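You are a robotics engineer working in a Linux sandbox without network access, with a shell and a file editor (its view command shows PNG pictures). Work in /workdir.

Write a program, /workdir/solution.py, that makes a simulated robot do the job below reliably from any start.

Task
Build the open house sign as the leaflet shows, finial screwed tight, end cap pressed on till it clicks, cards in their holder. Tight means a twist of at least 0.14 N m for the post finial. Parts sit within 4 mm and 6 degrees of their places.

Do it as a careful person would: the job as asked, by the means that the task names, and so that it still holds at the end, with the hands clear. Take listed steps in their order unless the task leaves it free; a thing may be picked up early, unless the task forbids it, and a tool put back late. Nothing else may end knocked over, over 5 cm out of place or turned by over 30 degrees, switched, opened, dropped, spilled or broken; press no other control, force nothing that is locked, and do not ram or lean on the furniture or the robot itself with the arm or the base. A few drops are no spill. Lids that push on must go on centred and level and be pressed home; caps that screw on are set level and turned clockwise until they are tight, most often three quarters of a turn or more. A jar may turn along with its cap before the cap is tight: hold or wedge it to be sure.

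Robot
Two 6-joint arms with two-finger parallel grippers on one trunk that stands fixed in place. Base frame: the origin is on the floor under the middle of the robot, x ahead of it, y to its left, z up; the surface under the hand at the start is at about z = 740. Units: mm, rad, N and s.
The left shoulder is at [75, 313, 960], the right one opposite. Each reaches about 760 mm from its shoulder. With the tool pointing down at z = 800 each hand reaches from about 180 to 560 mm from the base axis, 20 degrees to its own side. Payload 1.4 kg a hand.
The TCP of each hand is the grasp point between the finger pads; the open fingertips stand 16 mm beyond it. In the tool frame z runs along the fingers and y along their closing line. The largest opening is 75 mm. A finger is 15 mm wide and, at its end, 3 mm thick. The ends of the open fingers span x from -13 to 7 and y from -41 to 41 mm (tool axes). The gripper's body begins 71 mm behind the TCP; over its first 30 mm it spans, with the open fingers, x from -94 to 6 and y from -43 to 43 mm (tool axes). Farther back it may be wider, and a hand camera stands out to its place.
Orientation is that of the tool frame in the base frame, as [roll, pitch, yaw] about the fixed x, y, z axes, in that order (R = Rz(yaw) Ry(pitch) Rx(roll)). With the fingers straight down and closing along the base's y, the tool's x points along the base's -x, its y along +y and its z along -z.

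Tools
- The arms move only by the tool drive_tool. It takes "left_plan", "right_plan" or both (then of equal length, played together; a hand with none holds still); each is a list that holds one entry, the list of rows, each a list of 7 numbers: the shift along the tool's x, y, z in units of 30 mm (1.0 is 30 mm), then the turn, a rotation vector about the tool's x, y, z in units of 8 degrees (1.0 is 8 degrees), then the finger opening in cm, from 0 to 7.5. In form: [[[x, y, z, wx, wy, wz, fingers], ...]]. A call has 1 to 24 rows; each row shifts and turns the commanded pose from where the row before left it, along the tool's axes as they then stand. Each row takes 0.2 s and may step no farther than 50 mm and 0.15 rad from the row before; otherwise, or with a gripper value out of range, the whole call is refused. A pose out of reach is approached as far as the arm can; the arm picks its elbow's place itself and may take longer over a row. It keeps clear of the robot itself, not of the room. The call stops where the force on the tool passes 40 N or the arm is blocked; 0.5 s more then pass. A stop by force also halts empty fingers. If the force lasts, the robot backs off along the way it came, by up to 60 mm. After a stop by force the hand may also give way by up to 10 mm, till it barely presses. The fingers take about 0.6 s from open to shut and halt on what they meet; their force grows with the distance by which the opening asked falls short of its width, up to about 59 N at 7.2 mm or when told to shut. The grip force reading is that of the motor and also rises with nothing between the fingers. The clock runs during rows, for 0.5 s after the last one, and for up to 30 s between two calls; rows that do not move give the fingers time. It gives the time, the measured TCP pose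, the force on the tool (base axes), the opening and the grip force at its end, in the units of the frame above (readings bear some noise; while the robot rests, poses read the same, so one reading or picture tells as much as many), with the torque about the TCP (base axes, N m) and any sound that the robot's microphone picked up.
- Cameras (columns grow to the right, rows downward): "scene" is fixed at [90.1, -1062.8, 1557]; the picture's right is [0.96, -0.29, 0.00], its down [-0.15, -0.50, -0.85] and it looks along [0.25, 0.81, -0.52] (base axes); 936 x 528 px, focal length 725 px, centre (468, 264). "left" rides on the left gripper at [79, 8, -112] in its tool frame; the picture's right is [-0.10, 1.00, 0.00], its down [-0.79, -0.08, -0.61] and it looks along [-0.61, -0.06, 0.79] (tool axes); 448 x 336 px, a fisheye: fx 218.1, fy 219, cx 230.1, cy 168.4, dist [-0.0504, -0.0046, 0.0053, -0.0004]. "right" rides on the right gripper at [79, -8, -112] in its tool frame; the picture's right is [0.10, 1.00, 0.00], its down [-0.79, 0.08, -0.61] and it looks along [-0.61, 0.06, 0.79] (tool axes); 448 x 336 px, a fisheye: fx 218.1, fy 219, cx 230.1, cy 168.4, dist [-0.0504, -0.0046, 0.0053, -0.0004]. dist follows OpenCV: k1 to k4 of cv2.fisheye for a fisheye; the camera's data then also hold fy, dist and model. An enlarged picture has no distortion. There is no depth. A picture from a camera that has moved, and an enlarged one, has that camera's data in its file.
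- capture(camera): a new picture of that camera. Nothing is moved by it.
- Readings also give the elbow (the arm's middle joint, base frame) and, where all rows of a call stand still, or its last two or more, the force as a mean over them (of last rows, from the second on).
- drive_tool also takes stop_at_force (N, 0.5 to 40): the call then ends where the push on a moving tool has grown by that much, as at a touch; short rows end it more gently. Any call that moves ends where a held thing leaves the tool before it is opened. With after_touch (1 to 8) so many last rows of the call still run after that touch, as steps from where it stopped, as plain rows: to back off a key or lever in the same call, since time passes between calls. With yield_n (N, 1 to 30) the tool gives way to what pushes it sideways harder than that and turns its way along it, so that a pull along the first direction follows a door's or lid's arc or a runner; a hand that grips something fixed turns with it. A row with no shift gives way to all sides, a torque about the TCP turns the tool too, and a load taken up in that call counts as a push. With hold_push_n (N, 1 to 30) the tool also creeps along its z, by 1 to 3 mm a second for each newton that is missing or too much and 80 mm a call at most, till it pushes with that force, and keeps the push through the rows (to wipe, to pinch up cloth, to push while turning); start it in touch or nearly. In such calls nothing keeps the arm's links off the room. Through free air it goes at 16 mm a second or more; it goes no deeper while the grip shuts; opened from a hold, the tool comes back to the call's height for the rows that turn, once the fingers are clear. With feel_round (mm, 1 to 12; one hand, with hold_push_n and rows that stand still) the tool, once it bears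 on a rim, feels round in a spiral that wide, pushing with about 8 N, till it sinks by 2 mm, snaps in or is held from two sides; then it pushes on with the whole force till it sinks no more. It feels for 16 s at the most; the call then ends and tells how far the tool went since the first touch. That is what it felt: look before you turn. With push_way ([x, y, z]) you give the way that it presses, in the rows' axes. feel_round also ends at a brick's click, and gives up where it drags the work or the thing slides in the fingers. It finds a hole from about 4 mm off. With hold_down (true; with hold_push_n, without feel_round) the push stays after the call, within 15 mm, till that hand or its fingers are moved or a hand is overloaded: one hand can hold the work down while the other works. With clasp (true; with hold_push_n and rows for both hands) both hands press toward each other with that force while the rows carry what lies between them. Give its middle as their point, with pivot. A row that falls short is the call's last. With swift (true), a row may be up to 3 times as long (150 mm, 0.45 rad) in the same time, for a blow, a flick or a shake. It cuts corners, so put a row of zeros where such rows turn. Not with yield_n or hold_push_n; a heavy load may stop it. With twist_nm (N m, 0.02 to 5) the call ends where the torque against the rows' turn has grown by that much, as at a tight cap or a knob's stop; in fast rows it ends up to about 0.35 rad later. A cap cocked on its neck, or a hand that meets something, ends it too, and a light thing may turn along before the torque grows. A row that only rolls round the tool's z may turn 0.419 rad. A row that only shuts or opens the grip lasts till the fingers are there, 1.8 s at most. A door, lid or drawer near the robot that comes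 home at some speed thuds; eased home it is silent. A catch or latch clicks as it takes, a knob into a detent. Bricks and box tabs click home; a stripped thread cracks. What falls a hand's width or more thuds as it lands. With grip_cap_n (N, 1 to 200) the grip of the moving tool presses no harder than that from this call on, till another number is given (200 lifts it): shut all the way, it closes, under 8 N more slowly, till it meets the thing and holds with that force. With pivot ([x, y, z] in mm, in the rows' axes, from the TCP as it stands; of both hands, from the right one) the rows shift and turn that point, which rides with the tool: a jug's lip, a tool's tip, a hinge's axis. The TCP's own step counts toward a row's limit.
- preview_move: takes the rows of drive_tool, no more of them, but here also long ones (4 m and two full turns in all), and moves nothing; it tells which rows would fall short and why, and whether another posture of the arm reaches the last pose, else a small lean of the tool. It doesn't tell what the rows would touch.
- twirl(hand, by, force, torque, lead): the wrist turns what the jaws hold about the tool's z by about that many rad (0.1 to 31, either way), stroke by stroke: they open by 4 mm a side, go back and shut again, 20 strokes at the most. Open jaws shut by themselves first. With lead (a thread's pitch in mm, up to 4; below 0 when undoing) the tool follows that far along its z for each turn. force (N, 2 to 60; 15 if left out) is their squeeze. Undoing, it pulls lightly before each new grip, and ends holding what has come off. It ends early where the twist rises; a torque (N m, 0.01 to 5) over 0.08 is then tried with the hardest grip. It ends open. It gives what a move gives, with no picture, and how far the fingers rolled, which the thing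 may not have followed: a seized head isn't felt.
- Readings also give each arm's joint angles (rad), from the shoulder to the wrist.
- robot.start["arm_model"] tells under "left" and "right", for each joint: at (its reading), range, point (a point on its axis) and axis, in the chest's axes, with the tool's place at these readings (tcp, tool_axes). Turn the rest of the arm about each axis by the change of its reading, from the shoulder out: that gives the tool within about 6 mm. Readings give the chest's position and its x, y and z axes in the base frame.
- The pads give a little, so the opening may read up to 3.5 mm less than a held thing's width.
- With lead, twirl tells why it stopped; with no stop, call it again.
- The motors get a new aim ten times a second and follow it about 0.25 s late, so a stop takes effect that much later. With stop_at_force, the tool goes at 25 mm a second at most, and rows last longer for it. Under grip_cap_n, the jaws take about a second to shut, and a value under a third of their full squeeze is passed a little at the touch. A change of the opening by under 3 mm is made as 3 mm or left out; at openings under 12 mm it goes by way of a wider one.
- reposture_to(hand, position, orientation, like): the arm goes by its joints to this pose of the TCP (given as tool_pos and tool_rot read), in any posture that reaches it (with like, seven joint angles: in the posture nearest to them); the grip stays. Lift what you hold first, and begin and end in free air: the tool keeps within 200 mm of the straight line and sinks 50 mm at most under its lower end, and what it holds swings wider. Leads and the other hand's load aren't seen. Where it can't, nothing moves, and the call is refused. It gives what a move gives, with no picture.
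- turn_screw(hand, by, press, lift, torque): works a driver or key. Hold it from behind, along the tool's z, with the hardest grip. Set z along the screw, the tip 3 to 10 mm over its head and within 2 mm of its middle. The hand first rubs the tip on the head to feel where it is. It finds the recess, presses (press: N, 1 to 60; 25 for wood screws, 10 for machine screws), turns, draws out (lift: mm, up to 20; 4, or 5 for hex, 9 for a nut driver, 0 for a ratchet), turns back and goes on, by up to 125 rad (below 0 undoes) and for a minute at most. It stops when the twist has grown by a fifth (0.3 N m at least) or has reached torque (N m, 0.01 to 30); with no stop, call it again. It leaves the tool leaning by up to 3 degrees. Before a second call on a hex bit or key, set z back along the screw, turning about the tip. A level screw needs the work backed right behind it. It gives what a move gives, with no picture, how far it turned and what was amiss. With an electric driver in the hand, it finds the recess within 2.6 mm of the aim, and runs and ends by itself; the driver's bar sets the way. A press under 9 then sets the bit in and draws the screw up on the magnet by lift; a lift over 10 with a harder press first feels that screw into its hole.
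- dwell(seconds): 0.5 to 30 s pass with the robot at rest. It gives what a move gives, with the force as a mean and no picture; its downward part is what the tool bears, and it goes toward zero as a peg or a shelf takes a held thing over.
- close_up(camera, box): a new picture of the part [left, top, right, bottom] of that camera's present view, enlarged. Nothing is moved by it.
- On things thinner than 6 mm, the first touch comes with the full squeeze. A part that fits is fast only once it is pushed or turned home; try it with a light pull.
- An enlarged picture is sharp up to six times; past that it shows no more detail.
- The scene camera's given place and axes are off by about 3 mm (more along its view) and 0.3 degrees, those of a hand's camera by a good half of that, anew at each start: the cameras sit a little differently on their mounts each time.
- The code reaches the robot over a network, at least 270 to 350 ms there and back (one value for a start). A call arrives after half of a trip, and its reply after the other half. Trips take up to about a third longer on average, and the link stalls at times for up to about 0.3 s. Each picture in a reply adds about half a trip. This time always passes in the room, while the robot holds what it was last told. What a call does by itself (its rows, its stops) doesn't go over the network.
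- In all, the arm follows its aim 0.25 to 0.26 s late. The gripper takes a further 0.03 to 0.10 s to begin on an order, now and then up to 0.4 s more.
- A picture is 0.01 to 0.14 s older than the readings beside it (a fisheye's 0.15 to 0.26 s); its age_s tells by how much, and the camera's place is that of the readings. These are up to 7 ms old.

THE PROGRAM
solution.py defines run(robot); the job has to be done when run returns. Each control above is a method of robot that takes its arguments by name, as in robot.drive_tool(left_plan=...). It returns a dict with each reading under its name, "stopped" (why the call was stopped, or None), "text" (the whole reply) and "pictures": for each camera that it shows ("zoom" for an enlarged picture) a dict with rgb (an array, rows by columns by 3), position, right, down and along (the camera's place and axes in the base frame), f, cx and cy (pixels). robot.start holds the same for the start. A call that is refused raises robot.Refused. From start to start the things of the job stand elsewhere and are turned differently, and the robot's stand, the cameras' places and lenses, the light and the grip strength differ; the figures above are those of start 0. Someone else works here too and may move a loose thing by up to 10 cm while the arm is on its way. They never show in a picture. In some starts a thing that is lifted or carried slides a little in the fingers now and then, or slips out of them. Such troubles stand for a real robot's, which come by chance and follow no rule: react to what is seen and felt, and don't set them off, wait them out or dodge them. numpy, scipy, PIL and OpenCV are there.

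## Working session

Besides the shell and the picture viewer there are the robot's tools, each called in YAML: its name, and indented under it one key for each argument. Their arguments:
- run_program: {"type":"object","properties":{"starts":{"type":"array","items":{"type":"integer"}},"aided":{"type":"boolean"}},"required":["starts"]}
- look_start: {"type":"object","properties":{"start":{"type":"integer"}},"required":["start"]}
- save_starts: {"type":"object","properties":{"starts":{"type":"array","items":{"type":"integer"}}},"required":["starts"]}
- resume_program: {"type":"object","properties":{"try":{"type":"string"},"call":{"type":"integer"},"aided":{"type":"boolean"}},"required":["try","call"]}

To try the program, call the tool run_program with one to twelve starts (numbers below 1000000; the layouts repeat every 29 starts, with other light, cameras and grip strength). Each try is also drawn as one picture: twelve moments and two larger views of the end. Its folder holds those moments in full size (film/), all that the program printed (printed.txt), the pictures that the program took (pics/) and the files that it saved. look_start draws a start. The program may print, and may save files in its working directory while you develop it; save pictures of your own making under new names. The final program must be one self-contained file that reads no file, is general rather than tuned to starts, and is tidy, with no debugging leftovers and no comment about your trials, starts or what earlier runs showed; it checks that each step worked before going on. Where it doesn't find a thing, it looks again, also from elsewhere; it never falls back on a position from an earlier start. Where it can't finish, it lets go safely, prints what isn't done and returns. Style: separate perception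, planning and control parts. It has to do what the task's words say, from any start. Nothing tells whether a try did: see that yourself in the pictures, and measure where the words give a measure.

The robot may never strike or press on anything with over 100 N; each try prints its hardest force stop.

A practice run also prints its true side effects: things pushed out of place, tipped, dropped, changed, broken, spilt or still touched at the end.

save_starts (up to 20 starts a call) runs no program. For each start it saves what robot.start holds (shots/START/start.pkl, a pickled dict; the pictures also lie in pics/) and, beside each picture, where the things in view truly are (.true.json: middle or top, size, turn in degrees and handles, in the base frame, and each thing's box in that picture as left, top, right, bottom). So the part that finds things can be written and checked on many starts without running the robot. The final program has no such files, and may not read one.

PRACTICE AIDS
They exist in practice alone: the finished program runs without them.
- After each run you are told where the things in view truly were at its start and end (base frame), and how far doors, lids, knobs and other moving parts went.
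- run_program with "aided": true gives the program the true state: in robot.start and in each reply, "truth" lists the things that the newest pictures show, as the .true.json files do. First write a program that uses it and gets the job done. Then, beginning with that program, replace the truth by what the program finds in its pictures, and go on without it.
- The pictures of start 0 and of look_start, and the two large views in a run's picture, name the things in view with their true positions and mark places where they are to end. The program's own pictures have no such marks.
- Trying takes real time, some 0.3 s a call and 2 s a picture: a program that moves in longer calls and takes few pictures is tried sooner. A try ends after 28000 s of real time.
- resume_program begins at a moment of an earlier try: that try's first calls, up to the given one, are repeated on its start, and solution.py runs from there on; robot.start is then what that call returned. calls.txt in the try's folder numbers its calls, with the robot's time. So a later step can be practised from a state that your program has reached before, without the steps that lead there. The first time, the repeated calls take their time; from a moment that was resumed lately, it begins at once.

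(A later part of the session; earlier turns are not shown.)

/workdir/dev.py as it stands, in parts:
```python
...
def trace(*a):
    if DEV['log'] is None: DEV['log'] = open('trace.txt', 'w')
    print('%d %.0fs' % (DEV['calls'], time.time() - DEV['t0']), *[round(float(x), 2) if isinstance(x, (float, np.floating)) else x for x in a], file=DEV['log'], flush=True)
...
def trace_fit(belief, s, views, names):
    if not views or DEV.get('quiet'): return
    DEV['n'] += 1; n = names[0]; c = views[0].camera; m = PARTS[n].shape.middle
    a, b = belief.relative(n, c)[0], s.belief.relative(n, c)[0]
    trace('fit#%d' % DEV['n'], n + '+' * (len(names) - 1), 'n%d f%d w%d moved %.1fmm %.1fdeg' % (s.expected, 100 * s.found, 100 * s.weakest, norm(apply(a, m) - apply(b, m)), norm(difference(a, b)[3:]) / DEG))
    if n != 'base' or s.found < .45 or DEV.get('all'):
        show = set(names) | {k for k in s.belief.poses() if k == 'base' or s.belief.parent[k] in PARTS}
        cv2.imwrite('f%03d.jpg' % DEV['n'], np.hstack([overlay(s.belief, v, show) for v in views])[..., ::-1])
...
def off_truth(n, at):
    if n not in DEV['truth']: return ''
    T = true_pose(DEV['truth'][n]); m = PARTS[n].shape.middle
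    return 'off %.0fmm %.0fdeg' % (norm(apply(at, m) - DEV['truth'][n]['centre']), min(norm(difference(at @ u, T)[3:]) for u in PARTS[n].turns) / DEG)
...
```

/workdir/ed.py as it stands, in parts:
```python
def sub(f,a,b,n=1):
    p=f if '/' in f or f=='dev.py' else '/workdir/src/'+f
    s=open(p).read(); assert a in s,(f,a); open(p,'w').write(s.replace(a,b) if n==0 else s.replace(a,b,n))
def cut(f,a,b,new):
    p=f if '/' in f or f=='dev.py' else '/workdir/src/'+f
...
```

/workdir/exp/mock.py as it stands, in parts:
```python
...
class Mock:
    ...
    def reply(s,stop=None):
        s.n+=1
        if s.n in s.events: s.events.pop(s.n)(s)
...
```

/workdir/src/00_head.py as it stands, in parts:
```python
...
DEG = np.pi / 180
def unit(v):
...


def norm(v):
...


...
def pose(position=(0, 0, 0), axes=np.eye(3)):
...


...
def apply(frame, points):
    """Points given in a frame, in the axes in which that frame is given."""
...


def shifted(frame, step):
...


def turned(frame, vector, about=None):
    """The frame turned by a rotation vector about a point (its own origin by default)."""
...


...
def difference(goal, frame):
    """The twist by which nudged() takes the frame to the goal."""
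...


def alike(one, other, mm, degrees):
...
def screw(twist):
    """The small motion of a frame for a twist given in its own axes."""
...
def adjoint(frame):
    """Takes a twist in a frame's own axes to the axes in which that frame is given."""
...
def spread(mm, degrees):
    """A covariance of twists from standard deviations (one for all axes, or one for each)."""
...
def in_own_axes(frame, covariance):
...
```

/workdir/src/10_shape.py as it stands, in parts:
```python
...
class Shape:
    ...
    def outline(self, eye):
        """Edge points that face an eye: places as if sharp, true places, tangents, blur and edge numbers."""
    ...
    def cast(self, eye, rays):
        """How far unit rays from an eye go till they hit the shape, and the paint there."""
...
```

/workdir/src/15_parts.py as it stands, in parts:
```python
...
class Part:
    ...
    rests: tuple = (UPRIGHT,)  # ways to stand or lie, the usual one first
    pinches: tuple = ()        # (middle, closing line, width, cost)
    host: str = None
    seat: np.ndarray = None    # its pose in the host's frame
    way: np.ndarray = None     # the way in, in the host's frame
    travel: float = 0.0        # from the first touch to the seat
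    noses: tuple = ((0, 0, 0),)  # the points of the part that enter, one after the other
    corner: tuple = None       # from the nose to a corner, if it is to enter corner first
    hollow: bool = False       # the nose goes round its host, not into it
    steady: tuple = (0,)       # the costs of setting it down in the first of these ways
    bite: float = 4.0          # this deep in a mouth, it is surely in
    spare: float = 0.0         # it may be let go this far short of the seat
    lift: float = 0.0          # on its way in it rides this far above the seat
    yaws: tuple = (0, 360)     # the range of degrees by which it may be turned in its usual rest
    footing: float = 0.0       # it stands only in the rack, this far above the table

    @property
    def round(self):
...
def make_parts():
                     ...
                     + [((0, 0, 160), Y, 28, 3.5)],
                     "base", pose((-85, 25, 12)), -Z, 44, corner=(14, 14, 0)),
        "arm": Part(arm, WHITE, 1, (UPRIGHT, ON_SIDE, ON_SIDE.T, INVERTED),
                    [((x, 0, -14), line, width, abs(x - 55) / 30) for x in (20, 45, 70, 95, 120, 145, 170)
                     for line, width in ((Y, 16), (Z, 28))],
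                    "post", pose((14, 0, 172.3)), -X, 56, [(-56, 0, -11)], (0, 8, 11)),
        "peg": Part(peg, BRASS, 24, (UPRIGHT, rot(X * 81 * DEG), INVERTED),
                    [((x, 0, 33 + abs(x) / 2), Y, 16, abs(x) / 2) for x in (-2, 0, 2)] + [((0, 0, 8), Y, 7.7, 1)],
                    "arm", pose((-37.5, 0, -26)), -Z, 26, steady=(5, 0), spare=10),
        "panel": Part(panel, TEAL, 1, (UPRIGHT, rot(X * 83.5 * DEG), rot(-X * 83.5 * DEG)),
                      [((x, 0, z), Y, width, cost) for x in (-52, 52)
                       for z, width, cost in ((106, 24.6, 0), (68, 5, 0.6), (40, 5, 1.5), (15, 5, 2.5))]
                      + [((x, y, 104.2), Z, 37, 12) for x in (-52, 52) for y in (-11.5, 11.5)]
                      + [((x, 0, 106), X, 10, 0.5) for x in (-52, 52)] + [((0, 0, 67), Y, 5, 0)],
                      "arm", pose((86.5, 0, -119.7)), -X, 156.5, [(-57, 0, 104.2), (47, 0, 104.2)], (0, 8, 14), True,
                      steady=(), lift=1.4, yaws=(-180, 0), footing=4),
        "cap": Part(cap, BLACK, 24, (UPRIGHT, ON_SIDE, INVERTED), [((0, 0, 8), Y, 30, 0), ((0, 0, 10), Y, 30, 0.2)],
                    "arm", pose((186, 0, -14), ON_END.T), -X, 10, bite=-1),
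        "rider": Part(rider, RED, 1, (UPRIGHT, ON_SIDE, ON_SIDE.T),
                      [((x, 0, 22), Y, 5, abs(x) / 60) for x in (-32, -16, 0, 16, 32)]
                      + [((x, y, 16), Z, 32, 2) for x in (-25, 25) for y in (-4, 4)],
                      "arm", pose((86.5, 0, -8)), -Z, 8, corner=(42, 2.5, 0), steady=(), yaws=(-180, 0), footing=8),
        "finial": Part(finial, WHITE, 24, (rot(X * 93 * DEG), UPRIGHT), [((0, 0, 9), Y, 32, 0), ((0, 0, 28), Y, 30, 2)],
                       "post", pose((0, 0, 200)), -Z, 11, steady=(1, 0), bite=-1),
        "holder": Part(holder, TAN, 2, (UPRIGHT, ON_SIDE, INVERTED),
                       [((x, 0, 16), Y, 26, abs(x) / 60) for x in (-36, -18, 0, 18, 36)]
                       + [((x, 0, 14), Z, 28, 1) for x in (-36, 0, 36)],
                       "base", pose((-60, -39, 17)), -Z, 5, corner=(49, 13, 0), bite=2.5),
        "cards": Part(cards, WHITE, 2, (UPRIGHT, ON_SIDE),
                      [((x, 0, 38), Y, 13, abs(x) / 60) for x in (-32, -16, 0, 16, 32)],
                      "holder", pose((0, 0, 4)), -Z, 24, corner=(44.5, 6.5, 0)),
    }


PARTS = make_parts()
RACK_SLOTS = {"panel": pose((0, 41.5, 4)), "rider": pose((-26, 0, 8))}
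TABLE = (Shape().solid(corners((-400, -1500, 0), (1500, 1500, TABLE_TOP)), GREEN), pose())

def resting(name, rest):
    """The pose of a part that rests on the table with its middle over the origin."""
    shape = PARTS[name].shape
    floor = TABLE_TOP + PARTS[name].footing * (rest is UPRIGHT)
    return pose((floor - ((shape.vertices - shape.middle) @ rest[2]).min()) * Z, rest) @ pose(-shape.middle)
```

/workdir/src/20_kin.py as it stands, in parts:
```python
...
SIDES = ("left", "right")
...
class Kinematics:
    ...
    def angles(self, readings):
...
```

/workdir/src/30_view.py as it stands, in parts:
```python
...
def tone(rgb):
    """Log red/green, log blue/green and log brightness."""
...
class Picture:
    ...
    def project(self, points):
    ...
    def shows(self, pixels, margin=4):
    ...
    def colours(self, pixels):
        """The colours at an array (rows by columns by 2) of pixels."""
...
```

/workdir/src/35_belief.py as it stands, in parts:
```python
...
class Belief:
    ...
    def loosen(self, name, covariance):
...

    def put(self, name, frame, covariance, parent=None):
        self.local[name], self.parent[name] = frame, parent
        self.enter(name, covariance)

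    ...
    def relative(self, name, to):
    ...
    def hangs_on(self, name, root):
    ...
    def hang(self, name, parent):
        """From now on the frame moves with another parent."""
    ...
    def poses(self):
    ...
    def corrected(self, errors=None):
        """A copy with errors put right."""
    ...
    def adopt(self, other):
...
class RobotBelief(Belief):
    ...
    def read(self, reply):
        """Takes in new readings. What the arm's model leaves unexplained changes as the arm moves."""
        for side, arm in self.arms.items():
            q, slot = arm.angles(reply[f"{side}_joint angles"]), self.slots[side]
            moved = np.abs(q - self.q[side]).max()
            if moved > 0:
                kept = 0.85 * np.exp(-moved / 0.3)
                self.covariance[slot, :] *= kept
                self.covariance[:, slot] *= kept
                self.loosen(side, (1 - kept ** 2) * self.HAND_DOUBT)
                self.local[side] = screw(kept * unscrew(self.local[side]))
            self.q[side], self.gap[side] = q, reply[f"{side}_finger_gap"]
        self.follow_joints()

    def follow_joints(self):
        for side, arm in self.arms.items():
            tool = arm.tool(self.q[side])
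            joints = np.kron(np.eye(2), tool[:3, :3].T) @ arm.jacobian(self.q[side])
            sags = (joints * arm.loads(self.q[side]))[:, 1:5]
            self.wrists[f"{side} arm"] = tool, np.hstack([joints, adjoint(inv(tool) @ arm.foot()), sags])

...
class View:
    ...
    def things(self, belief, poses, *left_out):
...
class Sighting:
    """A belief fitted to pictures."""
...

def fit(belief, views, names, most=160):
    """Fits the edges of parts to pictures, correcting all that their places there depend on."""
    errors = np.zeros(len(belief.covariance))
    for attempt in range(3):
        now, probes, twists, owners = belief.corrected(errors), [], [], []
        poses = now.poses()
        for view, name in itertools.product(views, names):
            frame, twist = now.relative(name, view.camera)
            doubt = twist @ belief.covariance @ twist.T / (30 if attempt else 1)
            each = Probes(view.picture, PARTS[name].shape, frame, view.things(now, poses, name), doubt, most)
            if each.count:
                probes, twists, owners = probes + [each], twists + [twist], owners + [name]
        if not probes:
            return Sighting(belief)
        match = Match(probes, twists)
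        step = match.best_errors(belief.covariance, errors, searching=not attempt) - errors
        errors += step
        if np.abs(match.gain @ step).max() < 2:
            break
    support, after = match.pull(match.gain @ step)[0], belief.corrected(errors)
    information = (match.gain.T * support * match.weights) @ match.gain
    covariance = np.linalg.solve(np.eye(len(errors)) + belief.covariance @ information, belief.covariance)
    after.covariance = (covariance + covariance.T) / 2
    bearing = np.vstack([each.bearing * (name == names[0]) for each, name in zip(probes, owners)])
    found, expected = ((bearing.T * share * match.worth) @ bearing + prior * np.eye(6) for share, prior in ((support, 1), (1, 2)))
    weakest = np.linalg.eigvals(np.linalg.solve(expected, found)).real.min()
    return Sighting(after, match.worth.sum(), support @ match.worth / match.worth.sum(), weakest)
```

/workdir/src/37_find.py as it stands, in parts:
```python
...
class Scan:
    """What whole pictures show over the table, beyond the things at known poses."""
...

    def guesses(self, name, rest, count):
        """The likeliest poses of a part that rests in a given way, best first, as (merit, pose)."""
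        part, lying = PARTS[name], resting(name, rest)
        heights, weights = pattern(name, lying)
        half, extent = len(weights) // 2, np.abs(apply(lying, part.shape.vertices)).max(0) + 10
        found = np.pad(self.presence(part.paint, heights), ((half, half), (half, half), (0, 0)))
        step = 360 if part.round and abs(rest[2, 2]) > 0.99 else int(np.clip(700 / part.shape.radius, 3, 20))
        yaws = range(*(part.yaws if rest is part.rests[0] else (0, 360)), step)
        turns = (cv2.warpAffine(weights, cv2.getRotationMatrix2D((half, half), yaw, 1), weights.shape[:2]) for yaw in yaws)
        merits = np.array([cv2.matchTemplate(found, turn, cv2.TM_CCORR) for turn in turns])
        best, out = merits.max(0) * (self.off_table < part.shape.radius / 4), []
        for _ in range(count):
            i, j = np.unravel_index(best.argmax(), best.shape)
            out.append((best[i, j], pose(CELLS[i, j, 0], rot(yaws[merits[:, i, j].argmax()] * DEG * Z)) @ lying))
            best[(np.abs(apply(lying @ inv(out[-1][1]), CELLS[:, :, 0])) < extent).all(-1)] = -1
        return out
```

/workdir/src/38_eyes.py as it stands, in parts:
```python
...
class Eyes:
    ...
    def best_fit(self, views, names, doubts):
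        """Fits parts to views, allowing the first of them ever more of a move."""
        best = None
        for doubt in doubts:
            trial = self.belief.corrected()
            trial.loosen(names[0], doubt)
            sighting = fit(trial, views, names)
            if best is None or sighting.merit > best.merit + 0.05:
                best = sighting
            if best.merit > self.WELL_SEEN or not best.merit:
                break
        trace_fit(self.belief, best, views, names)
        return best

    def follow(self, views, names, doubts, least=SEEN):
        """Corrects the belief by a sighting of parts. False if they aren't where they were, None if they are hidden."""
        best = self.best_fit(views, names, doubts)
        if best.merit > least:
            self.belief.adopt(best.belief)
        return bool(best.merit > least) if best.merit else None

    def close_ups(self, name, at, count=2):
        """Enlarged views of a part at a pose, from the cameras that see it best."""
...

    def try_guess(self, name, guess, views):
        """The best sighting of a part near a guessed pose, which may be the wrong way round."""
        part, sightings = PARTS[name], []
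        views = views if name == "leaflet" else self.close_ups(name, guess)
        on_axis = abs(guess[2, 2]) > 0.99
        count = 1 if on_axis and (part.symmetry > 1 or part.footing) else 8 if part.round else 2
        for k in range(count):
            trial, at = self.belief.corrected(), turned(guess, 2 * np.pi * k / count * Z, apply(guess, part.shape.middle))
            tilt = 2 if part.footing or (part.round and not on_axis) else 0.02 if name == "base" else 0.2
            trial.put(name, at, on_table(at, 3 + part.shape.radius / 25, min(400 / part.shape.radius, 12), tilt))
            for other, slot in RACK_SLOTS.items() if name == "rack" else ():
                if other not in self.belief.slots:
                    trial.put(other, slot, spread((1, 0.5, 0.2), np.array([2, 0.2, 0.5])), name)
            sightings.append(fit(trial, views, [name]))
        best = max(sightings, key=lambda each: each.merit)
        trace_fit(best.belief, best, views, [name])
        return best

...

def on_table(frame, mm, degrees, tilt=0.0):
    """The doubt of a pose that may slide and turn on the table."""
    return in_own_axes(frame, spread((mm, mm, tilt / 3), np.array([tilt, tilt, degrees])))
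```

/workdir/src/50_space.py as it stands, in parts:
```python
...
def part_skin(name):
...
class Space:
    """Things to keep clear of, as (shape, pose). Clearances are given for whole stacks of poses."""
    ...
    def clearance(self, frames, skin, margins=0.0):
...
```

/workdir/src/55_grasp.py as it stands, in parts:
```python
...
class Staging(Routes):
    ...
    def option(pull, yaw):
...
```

```bash
cd /workdir && sed -n 1,32p src/00_head.py; grep -n "^def " src/00_head.py; sed -n '/^def spread/,/^def alike/p' src/00_head.py | head -24; tail -6 runs/039_start0/trace.txt | cut -c1-150; grep -E "fit#(238|239|240) " runs/039_start1/trace.txt; grep -h "heard" runs/039*/trace.txt | cut -d' ' -f5-9 | sort | uniq -c; sed -n 30,94p exp/mock.py | cut -c1-230
```

```text
"""Builds the open house sign: post, arm, peg, panel, end cap, rider, finial, holder, cards.

The file has five parts: geometry, models, perception, planning and control, followed by the
steps of the job. Lengths are in mm, angles in rad, forces in N; poses are 4 x 4 matrices.
"""
import contextlib
import copy
import functools
import itertools
from dataclasses import dataclass, replace

import cv2
import numpy as np
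from scipy import ndimage
from scipy.sparse.csgraph import dijkstra
from scipy.spatial import ConvexHull
from scipy.spatial.transform import Rotation

# ======================================================================================
# Geometry
# ======================================================================================

X, Y, Z = np.eye(3)
DEG = np.pi / 180


def unit(v):
    v = np.asarray(v, float)
    return v / np.maximum(np.linalg.norm(v, axis=-1, keepdims=True), 1e-12)


def norm(v):
27:def unit(v):
32:def norm(v):
36:def dot(a, b):
40:def rot(vector):
44:def rotvec(matrix):
48:def pose(position=(0, 0, 0), axes=np.eye(3)):
55:def inv(frame):
60:def apply(frame, points):
68:def shifted(frame, step):
72:def turned(frame, vector, about=None):
78:def nudged(frame, twist):
82:def difference(goal, frame):
87:def alike(one, other, mm, degrees):
92:def between(start, end, share):
96:def swing(a, b):
102:def wrap(angle):
106:def screw(twist):
112:def unscrew(frame):
116:def adjoint(frame):
123:def spread(mm, degrees):
128:def in_own_axes(frame, covariance):
def spread(mm, degrees):
    """A covariance of twists from standard deviations (one for all axes, or one for each)."""
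    return np.diag(np.r_[np.ones(3) * mm, np.ones(3) * degrees * DEG] ** 2)


def in_own_axes(frame, covariance):
    back = np.kron(np.eye(2), frame[:3, :3].T)
    return back @ covariance @ back.T


1680 3655s fit#464 rider n171 f58 w37 moved 0.2mm 0.4deg
1680 3655s seen -1.94 [1.86 1.97 0.09] [ 0.05 -0.7  -0.39]
1682 3661s TROUBLE the rider doesn't go in
1682 3661s END gave up rider
1686 3670s LAG [-5.07  4.11 -4.42 -0.12  2.48  0.01] [-0.38 -0.36 -0.1   1.32  0.02 -0.  ] [-0.8, 0.8, -3.3]
1686 3670s LAG [-5.07  4.11 -4.42 -0.12  2.48  0.01] [-0.38 -0.36 -0.1   1.32  0.02 -0.  ] [-0.8, 0.8, -3.3]
784 1379s fit#238 rider n83 f51 w20 moved 0.0mm 0.0deg
786 1380s fit#239 rider n174 f82 w62 moved 0.0mm 0.0deg
788 1382s fit#240 rider n174 f82 w65 moved 0.0mm 0.0deg
      2 heard: pop
      9 heard: snap
      1 heard: thud | stopped in
    def seat(s,n): return s.W[n] if n=='base' else s.seat(PARTS[n].host)@PARTS[n].seat
    def drive_tool(s,**k):
        stop=None
        for h in SIDES:
            if h+'_plan' not in k: continue
            rows=np.array(k[h+'_plan'][0]); assert len(rows)<=24 and norm(rows[:,:3]).max()*30<50 and norm(rows[:,3:6]).max()*8*DEG<.15
            if s.turn>20 and 'twist_nm' in k: rows=rows[:1]
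            for r in rows: s.aim[h]=s.aim[h]@screw(r[:6]*np.r_[30,30,30,[8*DEG]*3])
            f0=s.W['finial']; s.setq(h); o=rows[-1,6]*10; T=s.B[h]
            if h in s.held and o>s.r[h+'_finger_gap']+.5:
                n=s.held.pop(h)[0]
                if not(PARTS[n].host and norm((s.seat(n)-s.W[n])[:3,3])<30): s.W[n]=shifted(s.W[n],Z*(740-apply(s.W[n],PARTS[n].shape.vertices)[:,2].min()))
                else:
                    s.W[n]=max(s.seat(n)@PARTS[n].turns,key=lambda e:(e*s.W[n])[:3,:3].sum())
                    if n=='finial': s.W[n]=shifted(s.W[n],max(0,3-s.turn/6.28)*Z)
            if h not in s.held:
                was=s.r[h+'_finger_gap']; s.r[h+'_finger_gap']=o
                for n,F in s.W.items() if o<1 else ():
                    if n in('leaflet','base','rack') or norm((F-T)[:3,3])>250: continue
                    P=apply(inv(T)@F,dense(n)); P=P[(P[:,0]<6)&(P[:,0]>P[:,2]-21)&(P[:,2]>-6)&(P[:,2]<16)&(abs(P[:,1])<was/2+2),1]
                    if len(P):
                        if not PARTS[n].round and not(n=='post' and F[2,2]>.9):
                            L=max((g*F[:3,:3]@p[1] for p in PARTS[n].pinches for g in(1,-1)),key=lambda l:l@T[:3,1]); F=turned(F,swing(L,T[:3,1]),T[:3,3])
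                            P=apply(inv(T)@F,dense(n)); P=P[(P[:,0]<6)&(P[:,0]>P[:,2]-21)&(P[:,2]>-6)&(P[:,2]<16)&(abs(P[:,1])<was/2+2),1]
                        s.r[h+'_finger_gap']=np.ptp(P)-.5
                        if n!='post' or F[2,2]<.9 or F[2,3]>755: s.held[h]=(n,inv(T)@F)
            n=s.held.get(h,[0])[0]
            if n=='cap' and norm((s.seat(n)-s.W[n])[:3,3])<14: s.note='\nheard: snap'
            if n=='finial' and norm((s.seat(n)-s.W[n])[:3,3])<8:
                s.turn-=difference(s.W[n],f0)[5]
                if s.turn>20 and 'twist_nm' in k: stop='the torque grew'
        s.B.read(s.r); return s.reply(stop)
    def render(s,camera,d,F):
        p=Picture(d); h,w=p.rgb.shape[:2]; px=np.stack(np.meshgrid(np.arange(0,w,2)+.5,np.arange(0,h,2)+.5),-1)
        things=surroundings(s.W)+[b for x in SIDES for b in s.B.bodies(x,x!=camera)]
        paint=cast([(a,inv(F)@b) for a,b in things],p.rays(px).reshape(-1,3))[1].reshape(px.shape[:2])
        t=PALETTE[:,:2]+s.tone[camera][:2]; t[ANY]=t[BLACK]; c=np.c_[np.exp(t[:,0]),np.ones(10),np.exp(t[:,1])]; c*=(np.array([1,1.6,.45,1,1,.5,.7,.3,1.2,.3])*105/c.mean(1))[:,None]
        return {**d,'rgb':cv2.GaussianBlur(cv2.resize(c[paint],(w,h)),(0,0),.8)}
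    def capture(s,camera): return {'text':'','pictures':{camera:s.render(camera,s.start['pictures'][camera],s.B[camera+' camera'])}}
    def close_up(s,camera,box):
        L=Picture(s.start['pictures'][camera]); r=L.rays(np.reshape(box,(2,2))); r=r[:,:2]/r[:,2:]; f=448/np.abs(r[1]-r[0]).max(); c=224-f*r.mean(0)
        return {'text':'','pictures':{'zoom':s.render(camera,dict(rgb=np.full((448,448,3),99),f=f,cx=c[0],cy=c[1]),s.B[camera+' camera'])}}
def oracle(m):
    def follow(e,views,names,*a,**k):
        n=names[0]; B=e.belief; T=max(m.W[n]@PARTS[n].turns,key=lambda x:(x*B[n])[:3,:3].sum())
        if norm((T-B[n])[:3,3])>20: return False
        B.local[n]=inv(B[B.parent[n]])@T; return True
    def find(e,n,*a,**k): e.belief.put(n,m.W[n],spread(1,1)); return True
    Worker.check_sign=lambda w,v,strict=True:[follow(w.eyes,v,[n]) for n in w.built]
    Eyes.follow=follow; Eyes.find=find; Eyes.overview=Eyes.whole=lambda e,c:e.view_of(c,e.lenses[c]); Eyes.close=lambda *a:[]
if __name__=='__main__':
    k=int(sys.argv[1]); a=sys.argv[2:]; m=Mock(k); d=f'/workdir/runs/mock{k}'; os.makedirs(d,exist_ok=True); os.chdir(d)
    if a[:1]==['eyes']: a=a[1:]
    else: oracle(m)
    S.TODO=a or STEPS; S.CP=None
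    if os.environ.get('EV'): exec(os.environ['EV'])
    oi=Trouble.__init__; oc=Worker.__init__; W=[]
    def ci(w,r): oc(w,r); W.append(w)
    def ti(t,*a):
        oi(t,*a); W.append(0)
        if len(W)<4: pickle.dump((W[0].belief,W[0].built,S.DEV.get('fp')),open(f'tb{len(W)-1}.pkl','wb'))
    fp=S.find_path
    def fp2(*a): S.DEV['fp']=a; return fp(*a)
    Worker.__init__=ci; Trouble.__init__=ti; S.find_path=fp2
    S.run(m)
```

```bash
cd /workdir && cat > /tmp/e1.py <<'E'
from ed import *
# ---------- parts
f='15_parts.py'
sub(f,'''    hollow: bool = False ''','''    inset: tuple = (3.5,) * 3  # that corner is set this far inside the mouth
    hollow: bool = False ''')
sub(f,'''(0, 8, 14), True,
                      steady=(), lift''','''(0, 8, 14),
                      hollow=True, steady=(), lift''')
sub(f,'''-Z, 26, steady=(5, 0), spare=10),''','''-Z, 26, corner=(2.7, 2.7, 0), inset=(1.2, 1.2, 0), steady=(5, 0), spare=10),''')
sub(f,'''corner=(42, 2.5, 0), steady=(), yaws=(-180, 0), footing=8),''','''corner=(42, 2.5, 0), inset=(0, 2.5, 0),
                      steady=(), yaws=(-180, 0), footing=8),''')
sub(f,'''for x in (-36, 0, 36)],
''','''for x in (-36, 0, 36)]
                       + [((x, y, 21), Y, 5.5, 3) for x in (-20, 20) for y in (-10.25, 10.25)],
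''')
sub(f,'''for x in (-32, -16, 0, 16, 32)],
                      "holder"''','''for x in (-32, -16, 0, 16, 32)]
                      + [((x, 0, 25.5), Z, 51, 6) for x in (-25, 25)],
                      "holder"''')
sub(f,'''RACK_SLOTS = ''','''# How far each part may shift and turn in its seat, in its own axes.
PLAY = {"post": spread(0.2, 0.6), "arm": spread((1, 0.2, 0.2), 0.6), "peg": spread(0.2, 1),
        "panel": spread((2.5, 2, 0.2), (1.2, 0.2, 0.6)), "cap": spread(0.1, 0.3), "rider": spread((1, 0.2, 0.2), (3, 0.3, 0.3)),
        "finial": spread(0.1, 0.3), "holder": spread(0.4, 0.4), "cards": spread(0.6, (2, 0.3, 0.7))}
# Patches with print or an opening, which tell apart poses that have the same outline.
MARKS = {"post": [((x, -12, 146), (x, 12, 177)) for x in (-14, 14)],
         "arm": [((45, -6, 0), (128, 6, 0)), ((-45, -6, 0), (-30, 6, 0))],
         "rider": [((-36, y, 17), (36, y, 28)) for y in (-2.5, 2.5)],
         "holder": [((-43, -11, 28), (43, 11, 28))],
         "cards": [((-38, y, 29), (38, y, 46)) for y in (-6.5, 6.5)],
         "cap": []}
RACK_SLOTS = ''')
sub(f,'''def resting(name, rest):''','''def twins_of(name):
    """The motions that leave a part's bulk where it is, whatever becomes of its details."""
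    part = PARTS[name]
    bulk = np.vstack(list(itertools.compress(part.shape.hulls, np.equal(part.shape.paints, part.paint))))
    size, middle = np.ptp(bulk, axis=0), (bulk.min(0) + bulk.max(0)) / 2
    return [turned(pose(), turn.as_rotvec(), middle) for turn in Rotation.create_group("C2" if part.round else "O", "X")
            if np.abs(np.abs(turn.apply(size)) - size).max() < 3]


def resting(name, rest):''')
sub('00_head.py','np.ones(3) * degrees * DEG]','np.full(3, DEG) * degrees]')
sub('00_head.py','import itertools\n','import itertools\nimport re\n')
# ---------- belief
f='35_belief.py'
sub(f,'''    def put(self, name, frame''','''    def fade(self, name, kept, covariance):
        """Keeps a share of a frame's errors and renews the rest, so that its doubt tends toward a covariance."""
        self.covariance[self.slots[name], :] *= kept
        self.covariance[:, self.slots[name]] *= kept
        self.loosen(name, (1 - kept ** 2) * covariance)

    def put(self, name, frame''')
cut(f,'''            q, slot = arm.angles(reply''','''                self.local[side] = screw(kept''','''            q = arm.angles(reply[f"{side}_joint angles"])
            moved = np.abs(q - self.q[side]).max()
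            if moved > 0:
                kept = 0.85 * np.exp(-moved / 0.3)
                self.doubt_arm(side, 0.04 * np.sqrt(min(moved, 1)))
                self.fade(side, kept, self.HAND_DOUBT)
''')
sub(f,'''    def follow_joints(self):''','''    def doubt_arm(self, side, share):
        self.fade(f"{side} arm", np.sqrt(1 - share ** 2), np.diag(self.FLAW_DOUBTS ** 2))

    def follow_joints(self):''')
sub(f,'''def fit(belief, views, names, most=160):''','''def mark_evidence(belief, views, name):
    """From -1 to 1: whether a part's print and openings show where they should."""
    votes = []
    for view, (low, high) in itertools.product(views, MARKS[name]):
        frame = belief.relative(name, view.camera)[0]
        grid = apply(frame, np.stack(np.meshgrid(*(np.arange(a, b + 1, 2.5) for a, b in zip(low, high))), -1).squeeze())
        pixels, spots = view.picture.project(grid), grid.reshape(-1, 3)
        free = cast(view.things(belief, belief.poses()), unit(spots))[0] > norm(spots) - 1
        if free.all() and view.picture.shows(pixels).all() and abs(unit(spots[0]) @ frame[:3, :3] @ np.equal(low, high)) > 0.3:
            shades = tone(view.picture.colours(pixels))[..., 2]
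            busy = sum(np.diff(shades, axis=axis).var() for axis in (0, 1)) / 0.09 ** 2
            votes.append((busy - 1) / (busy + 1))
    return np.mean(votes or 0)


def fit(belief, views, names, most=160):''')
# ---------- find
f='37_find.py'
sub(f,'''    def guesses(self, name, rest, count):
        """The likeliest poses of a part that rests in a given way, best first, as (merit, pose)."""
        part, lying = PARTS[name], resting(name, rest)
''','''    def guesses(self, name, rest, raised, count):
        """The likeliest poses of a part that rests in a given way, so far above the table; best first, as (merit, pose)."""
        part, lying = PARTS[name], shifted(resting(name, rest), raised * Z)
''')
# ---------- eyes
f='38_eyes.py'
sub(f,'sighting.merit > best.merit + 0.05:','sighting.merit > best.merit + 0.04 + 6 / max(sighting.expected, 1):')
sub(f,'''    def follow(self, views''','''    def recalibrated(self, sighting, views, names):
        """A sighting, or a better one in which the flaws of an arm whose camera disagrees are found anew."""
        for side in SIDES:
            if sighting.found < 0.62 and sighting.expected > 150 and any(view.camera == f"{side} camera" for view in views):
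                trial = sighting.belief.corrected()
                trial.doubt_arm(side, 0.6)
                other = fit(trial, views, names)
                if other.expected > 150 and other.found > max(sighting.found + 0.04, 0.42):
                    trace("RECAL", side, sighting.expected, sighting.found, other.found, difference(other.belief[side], sighting.belief[side]) / (1, 1, 1, DEG, DEG, DEG))
                    sighting = other
        return sighting

    def follow(self, views''')
cut(f,'''    def try_guess(''','''def on_table(''','''    def try_guess(self, name, guess, views, raised):
        """The best sighting of a part near a guessed pose, which may be the wrong way round."""
        part, sightings = PARTS[name], []
        views = views if name == "leaflet" else self.close_ups(name, guess)
        on_axis = abs(guess[2, 2]) > 0.99
        count = 1 if on_axis and (part.symmetry > 1 or part.footing) else 8 if part.round else 2
        tilt = 14 if raised else 2 if part.footing or (part.round and not on_axis) else 0.02 if name == "base" else 0.2
        for k in range(count):
            trial, at = self.belief.corrected(), turned(guess, 2 * np.pi * k / count * Z, apply(guess, part.shape.middle))
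            trial.put(name, at, on_table(at, 3 + part.shape.radius / 25, min(400 / part.shape.radius, 12), tilt, part.shape.middle))
            for other, slot in RACK_SLOTS.items() if name == "rack" else ():
                if other not in self.belief.slots:
                    trial.put(other, slot, spread((1, 0.5, 0.2), (2, 0.2, 0.5)), name)
            sightings.append(fit(trial, views, [name]))
        best = max(sightings, key=lambda each: each.merit)
        if name in MARKS and best.merit > self.SEEN:
            best = self.right_way_round(name, best.belief, views)
        trace_fit(best.belief, best, views, [name])
        return best

    def right_way_round(self, name, belief, views):
        """The best sighting among poses with the same outline. A part that is new hasn't been turned over."""
        options, at = [], belief[name]
        for twin in twins_of(name):
            if name in self.belief.slots or (at @ twin)[2, :3] @ at[2, :3] > 0.9:
                trial = belief.corrected()
                trial.put(name, at @ twin, on_table(at @ twin, 1.5, 0.7, 1, PARTS[name].shape.middle))
                sighting = fit(trial, views, [name])
                bonus = 0.15 * mark_evidence(sighting.belief, views, name) + 0.04 * alike(twin, pose(), 1, 1)
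                options.append((sighting.found + bonus, sighting))
        trace("twins", name, [f"{100 * each.found:.0f}{100 * (score - each.found):+.0f}" for score, each in options])
        return max(options, key=lambda option: option[0])[1]

    def guesses(self, name, scan, raised):
        """The poses at which a part is to be tried: where it may have stayed, and where a scan suggests."""
        belief, part = self.belief, PARTS[name]
        rests = part.rests if name in belief.slots else part.rests[:1]
        rated = sorted((guess for rest in rests for guess in scan.guesses(name, rest, raised, 4)), key=lambda guess: -guess[0])
        guesses = [at for merit, at in rated[:6] if merit > max(0.12, 0.6 * rated[0][0])]
        if raised:
            supports = Space([(PARTS[other].shape, belief[other]) for other in ("base", "rack") if other in belief.local])
            return [at for at in guesses if supports.clearance(at[None], part_skin(name))[0] < 3]
        if name in RACK_SLOTS and "rack" in belief.local:
            guesses.insert(len(rests) - 1, belief["rack"] @ RACK_SLOTS[name])
        return guesses

    def find(self, name, overviews, missed=False):
        """Looks for a part where it last was, then wherever whole pictures suggest. True if it is found.

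        One that is missed may also lie on the base or the rack, or lean against them.
        """
        belief, part = self.belief, PARTS[name]
        least, best = self.RECOGNISED if part.host else self.SEEN, Sighting(belief)
        if name in belief.local:
            best = self.best_fit(overviews + self.close_ups(name, belief[name]), [name], [on_table(belief[name], 1, 1)])
        for raised in (0, 14) if missed and part.host and name in belief.slots else (0,):
            if best.merit > (self.WELL_SEEN if missed else least):
                break
            scan = Scan(belief, overviews, {other: at for other, at in belief.poses().items() if not belief.hangs_on(other, name)})
            for count, guess in enumerate(self.guesses(name, scan, raised), 1):
                best = max(best, self.try_guess(name, guess, overviews, raised), key=lambda each: each.merit)
                if best.merit > self.WELL_SEEN and (name not in belief.slots or count >= len(part.rests)):
                    break
            trace("FIND", name, raised, best.merit, name in best.belief.local and off_truth(name, best.belief[name]))
        if best.merit > least:
            belief.adopt(best.belief)
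            for other in RACK_SLOTS:
                if belief.hangs_on(other, "rack"):
                    belief.hang(other, None)
        return best.merit > least


''')
cut(f,'def on_table(',None,'''def on_table(frame, mm, degrees, tilt=0.0, pivot=(0, 0, 0)):
    """The doubt of a pose that may slide on the table and turn about one of its points."""
    lever = adjoint(pose(pivot))
    return lever @ in_own_axes(frame, spread((mm, mm, tilt / 3), (tilt, tilt, degrees))) @ lever.T


''')
E
cat ed.py; PYTHONPATH=/workdir python3 /tmp/e1.py; sed -i -E 's/np\.array\(\[([0-9., ]+)\]\)\)/(\1))/g' src/70_job.py; grep -n "spread(" src/70_job.py
```

```text
def sub(f,a,b,n=1):
    p=f if '/' in f or f=='dev.py' else '/workdir/src/'+f
    s=open(p).read(); assert a in s,(f,a); open(p,'w').write(s.replace(a,b) if n==0 else s.replace(a,b,n))
def cut(f,a,b,new):
    p=f if '/' in f or f=='dev.py' else '/workdir/src/'+f
    s=open(p).read(); i=s.index(a); j=s.index(b,i+1) if b else len(s); open(p,'w').write(s[:i]+new+s[j:])
67:            self.belief.loosen(name, spread(0.1, 0.15))
92:                    self.eyes.follow(views, [name], [spread(0, 0)])
112:        slips = [spread((0.5, 0.15, 0.5), (0.3, 1, 0.3)), spread((3, 1, 3), (1.5, 5, 1.5)),
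113:                 spread((8, 1, 8), (3, 15, 3))]
138:        self.belief.put(name, held, back @ spread(1.5, (1.5, 2, 1.5)) @ back.T, side)
277:        self.belief.loosen(glide.side, pressing * spread(1.5, 0.6))
289:        self.belief.loosen(glide.side, spread(0.5, 0.15))
371:        belief.put(name, part.seat, spread(1.5, 1), part.host)
385:            if self.eyes.follow(views, [name], [spread(0, 0), spread(5, 3)]):
449:            belief.loosen(name, spread((0, 0, 0.5), 0))
```

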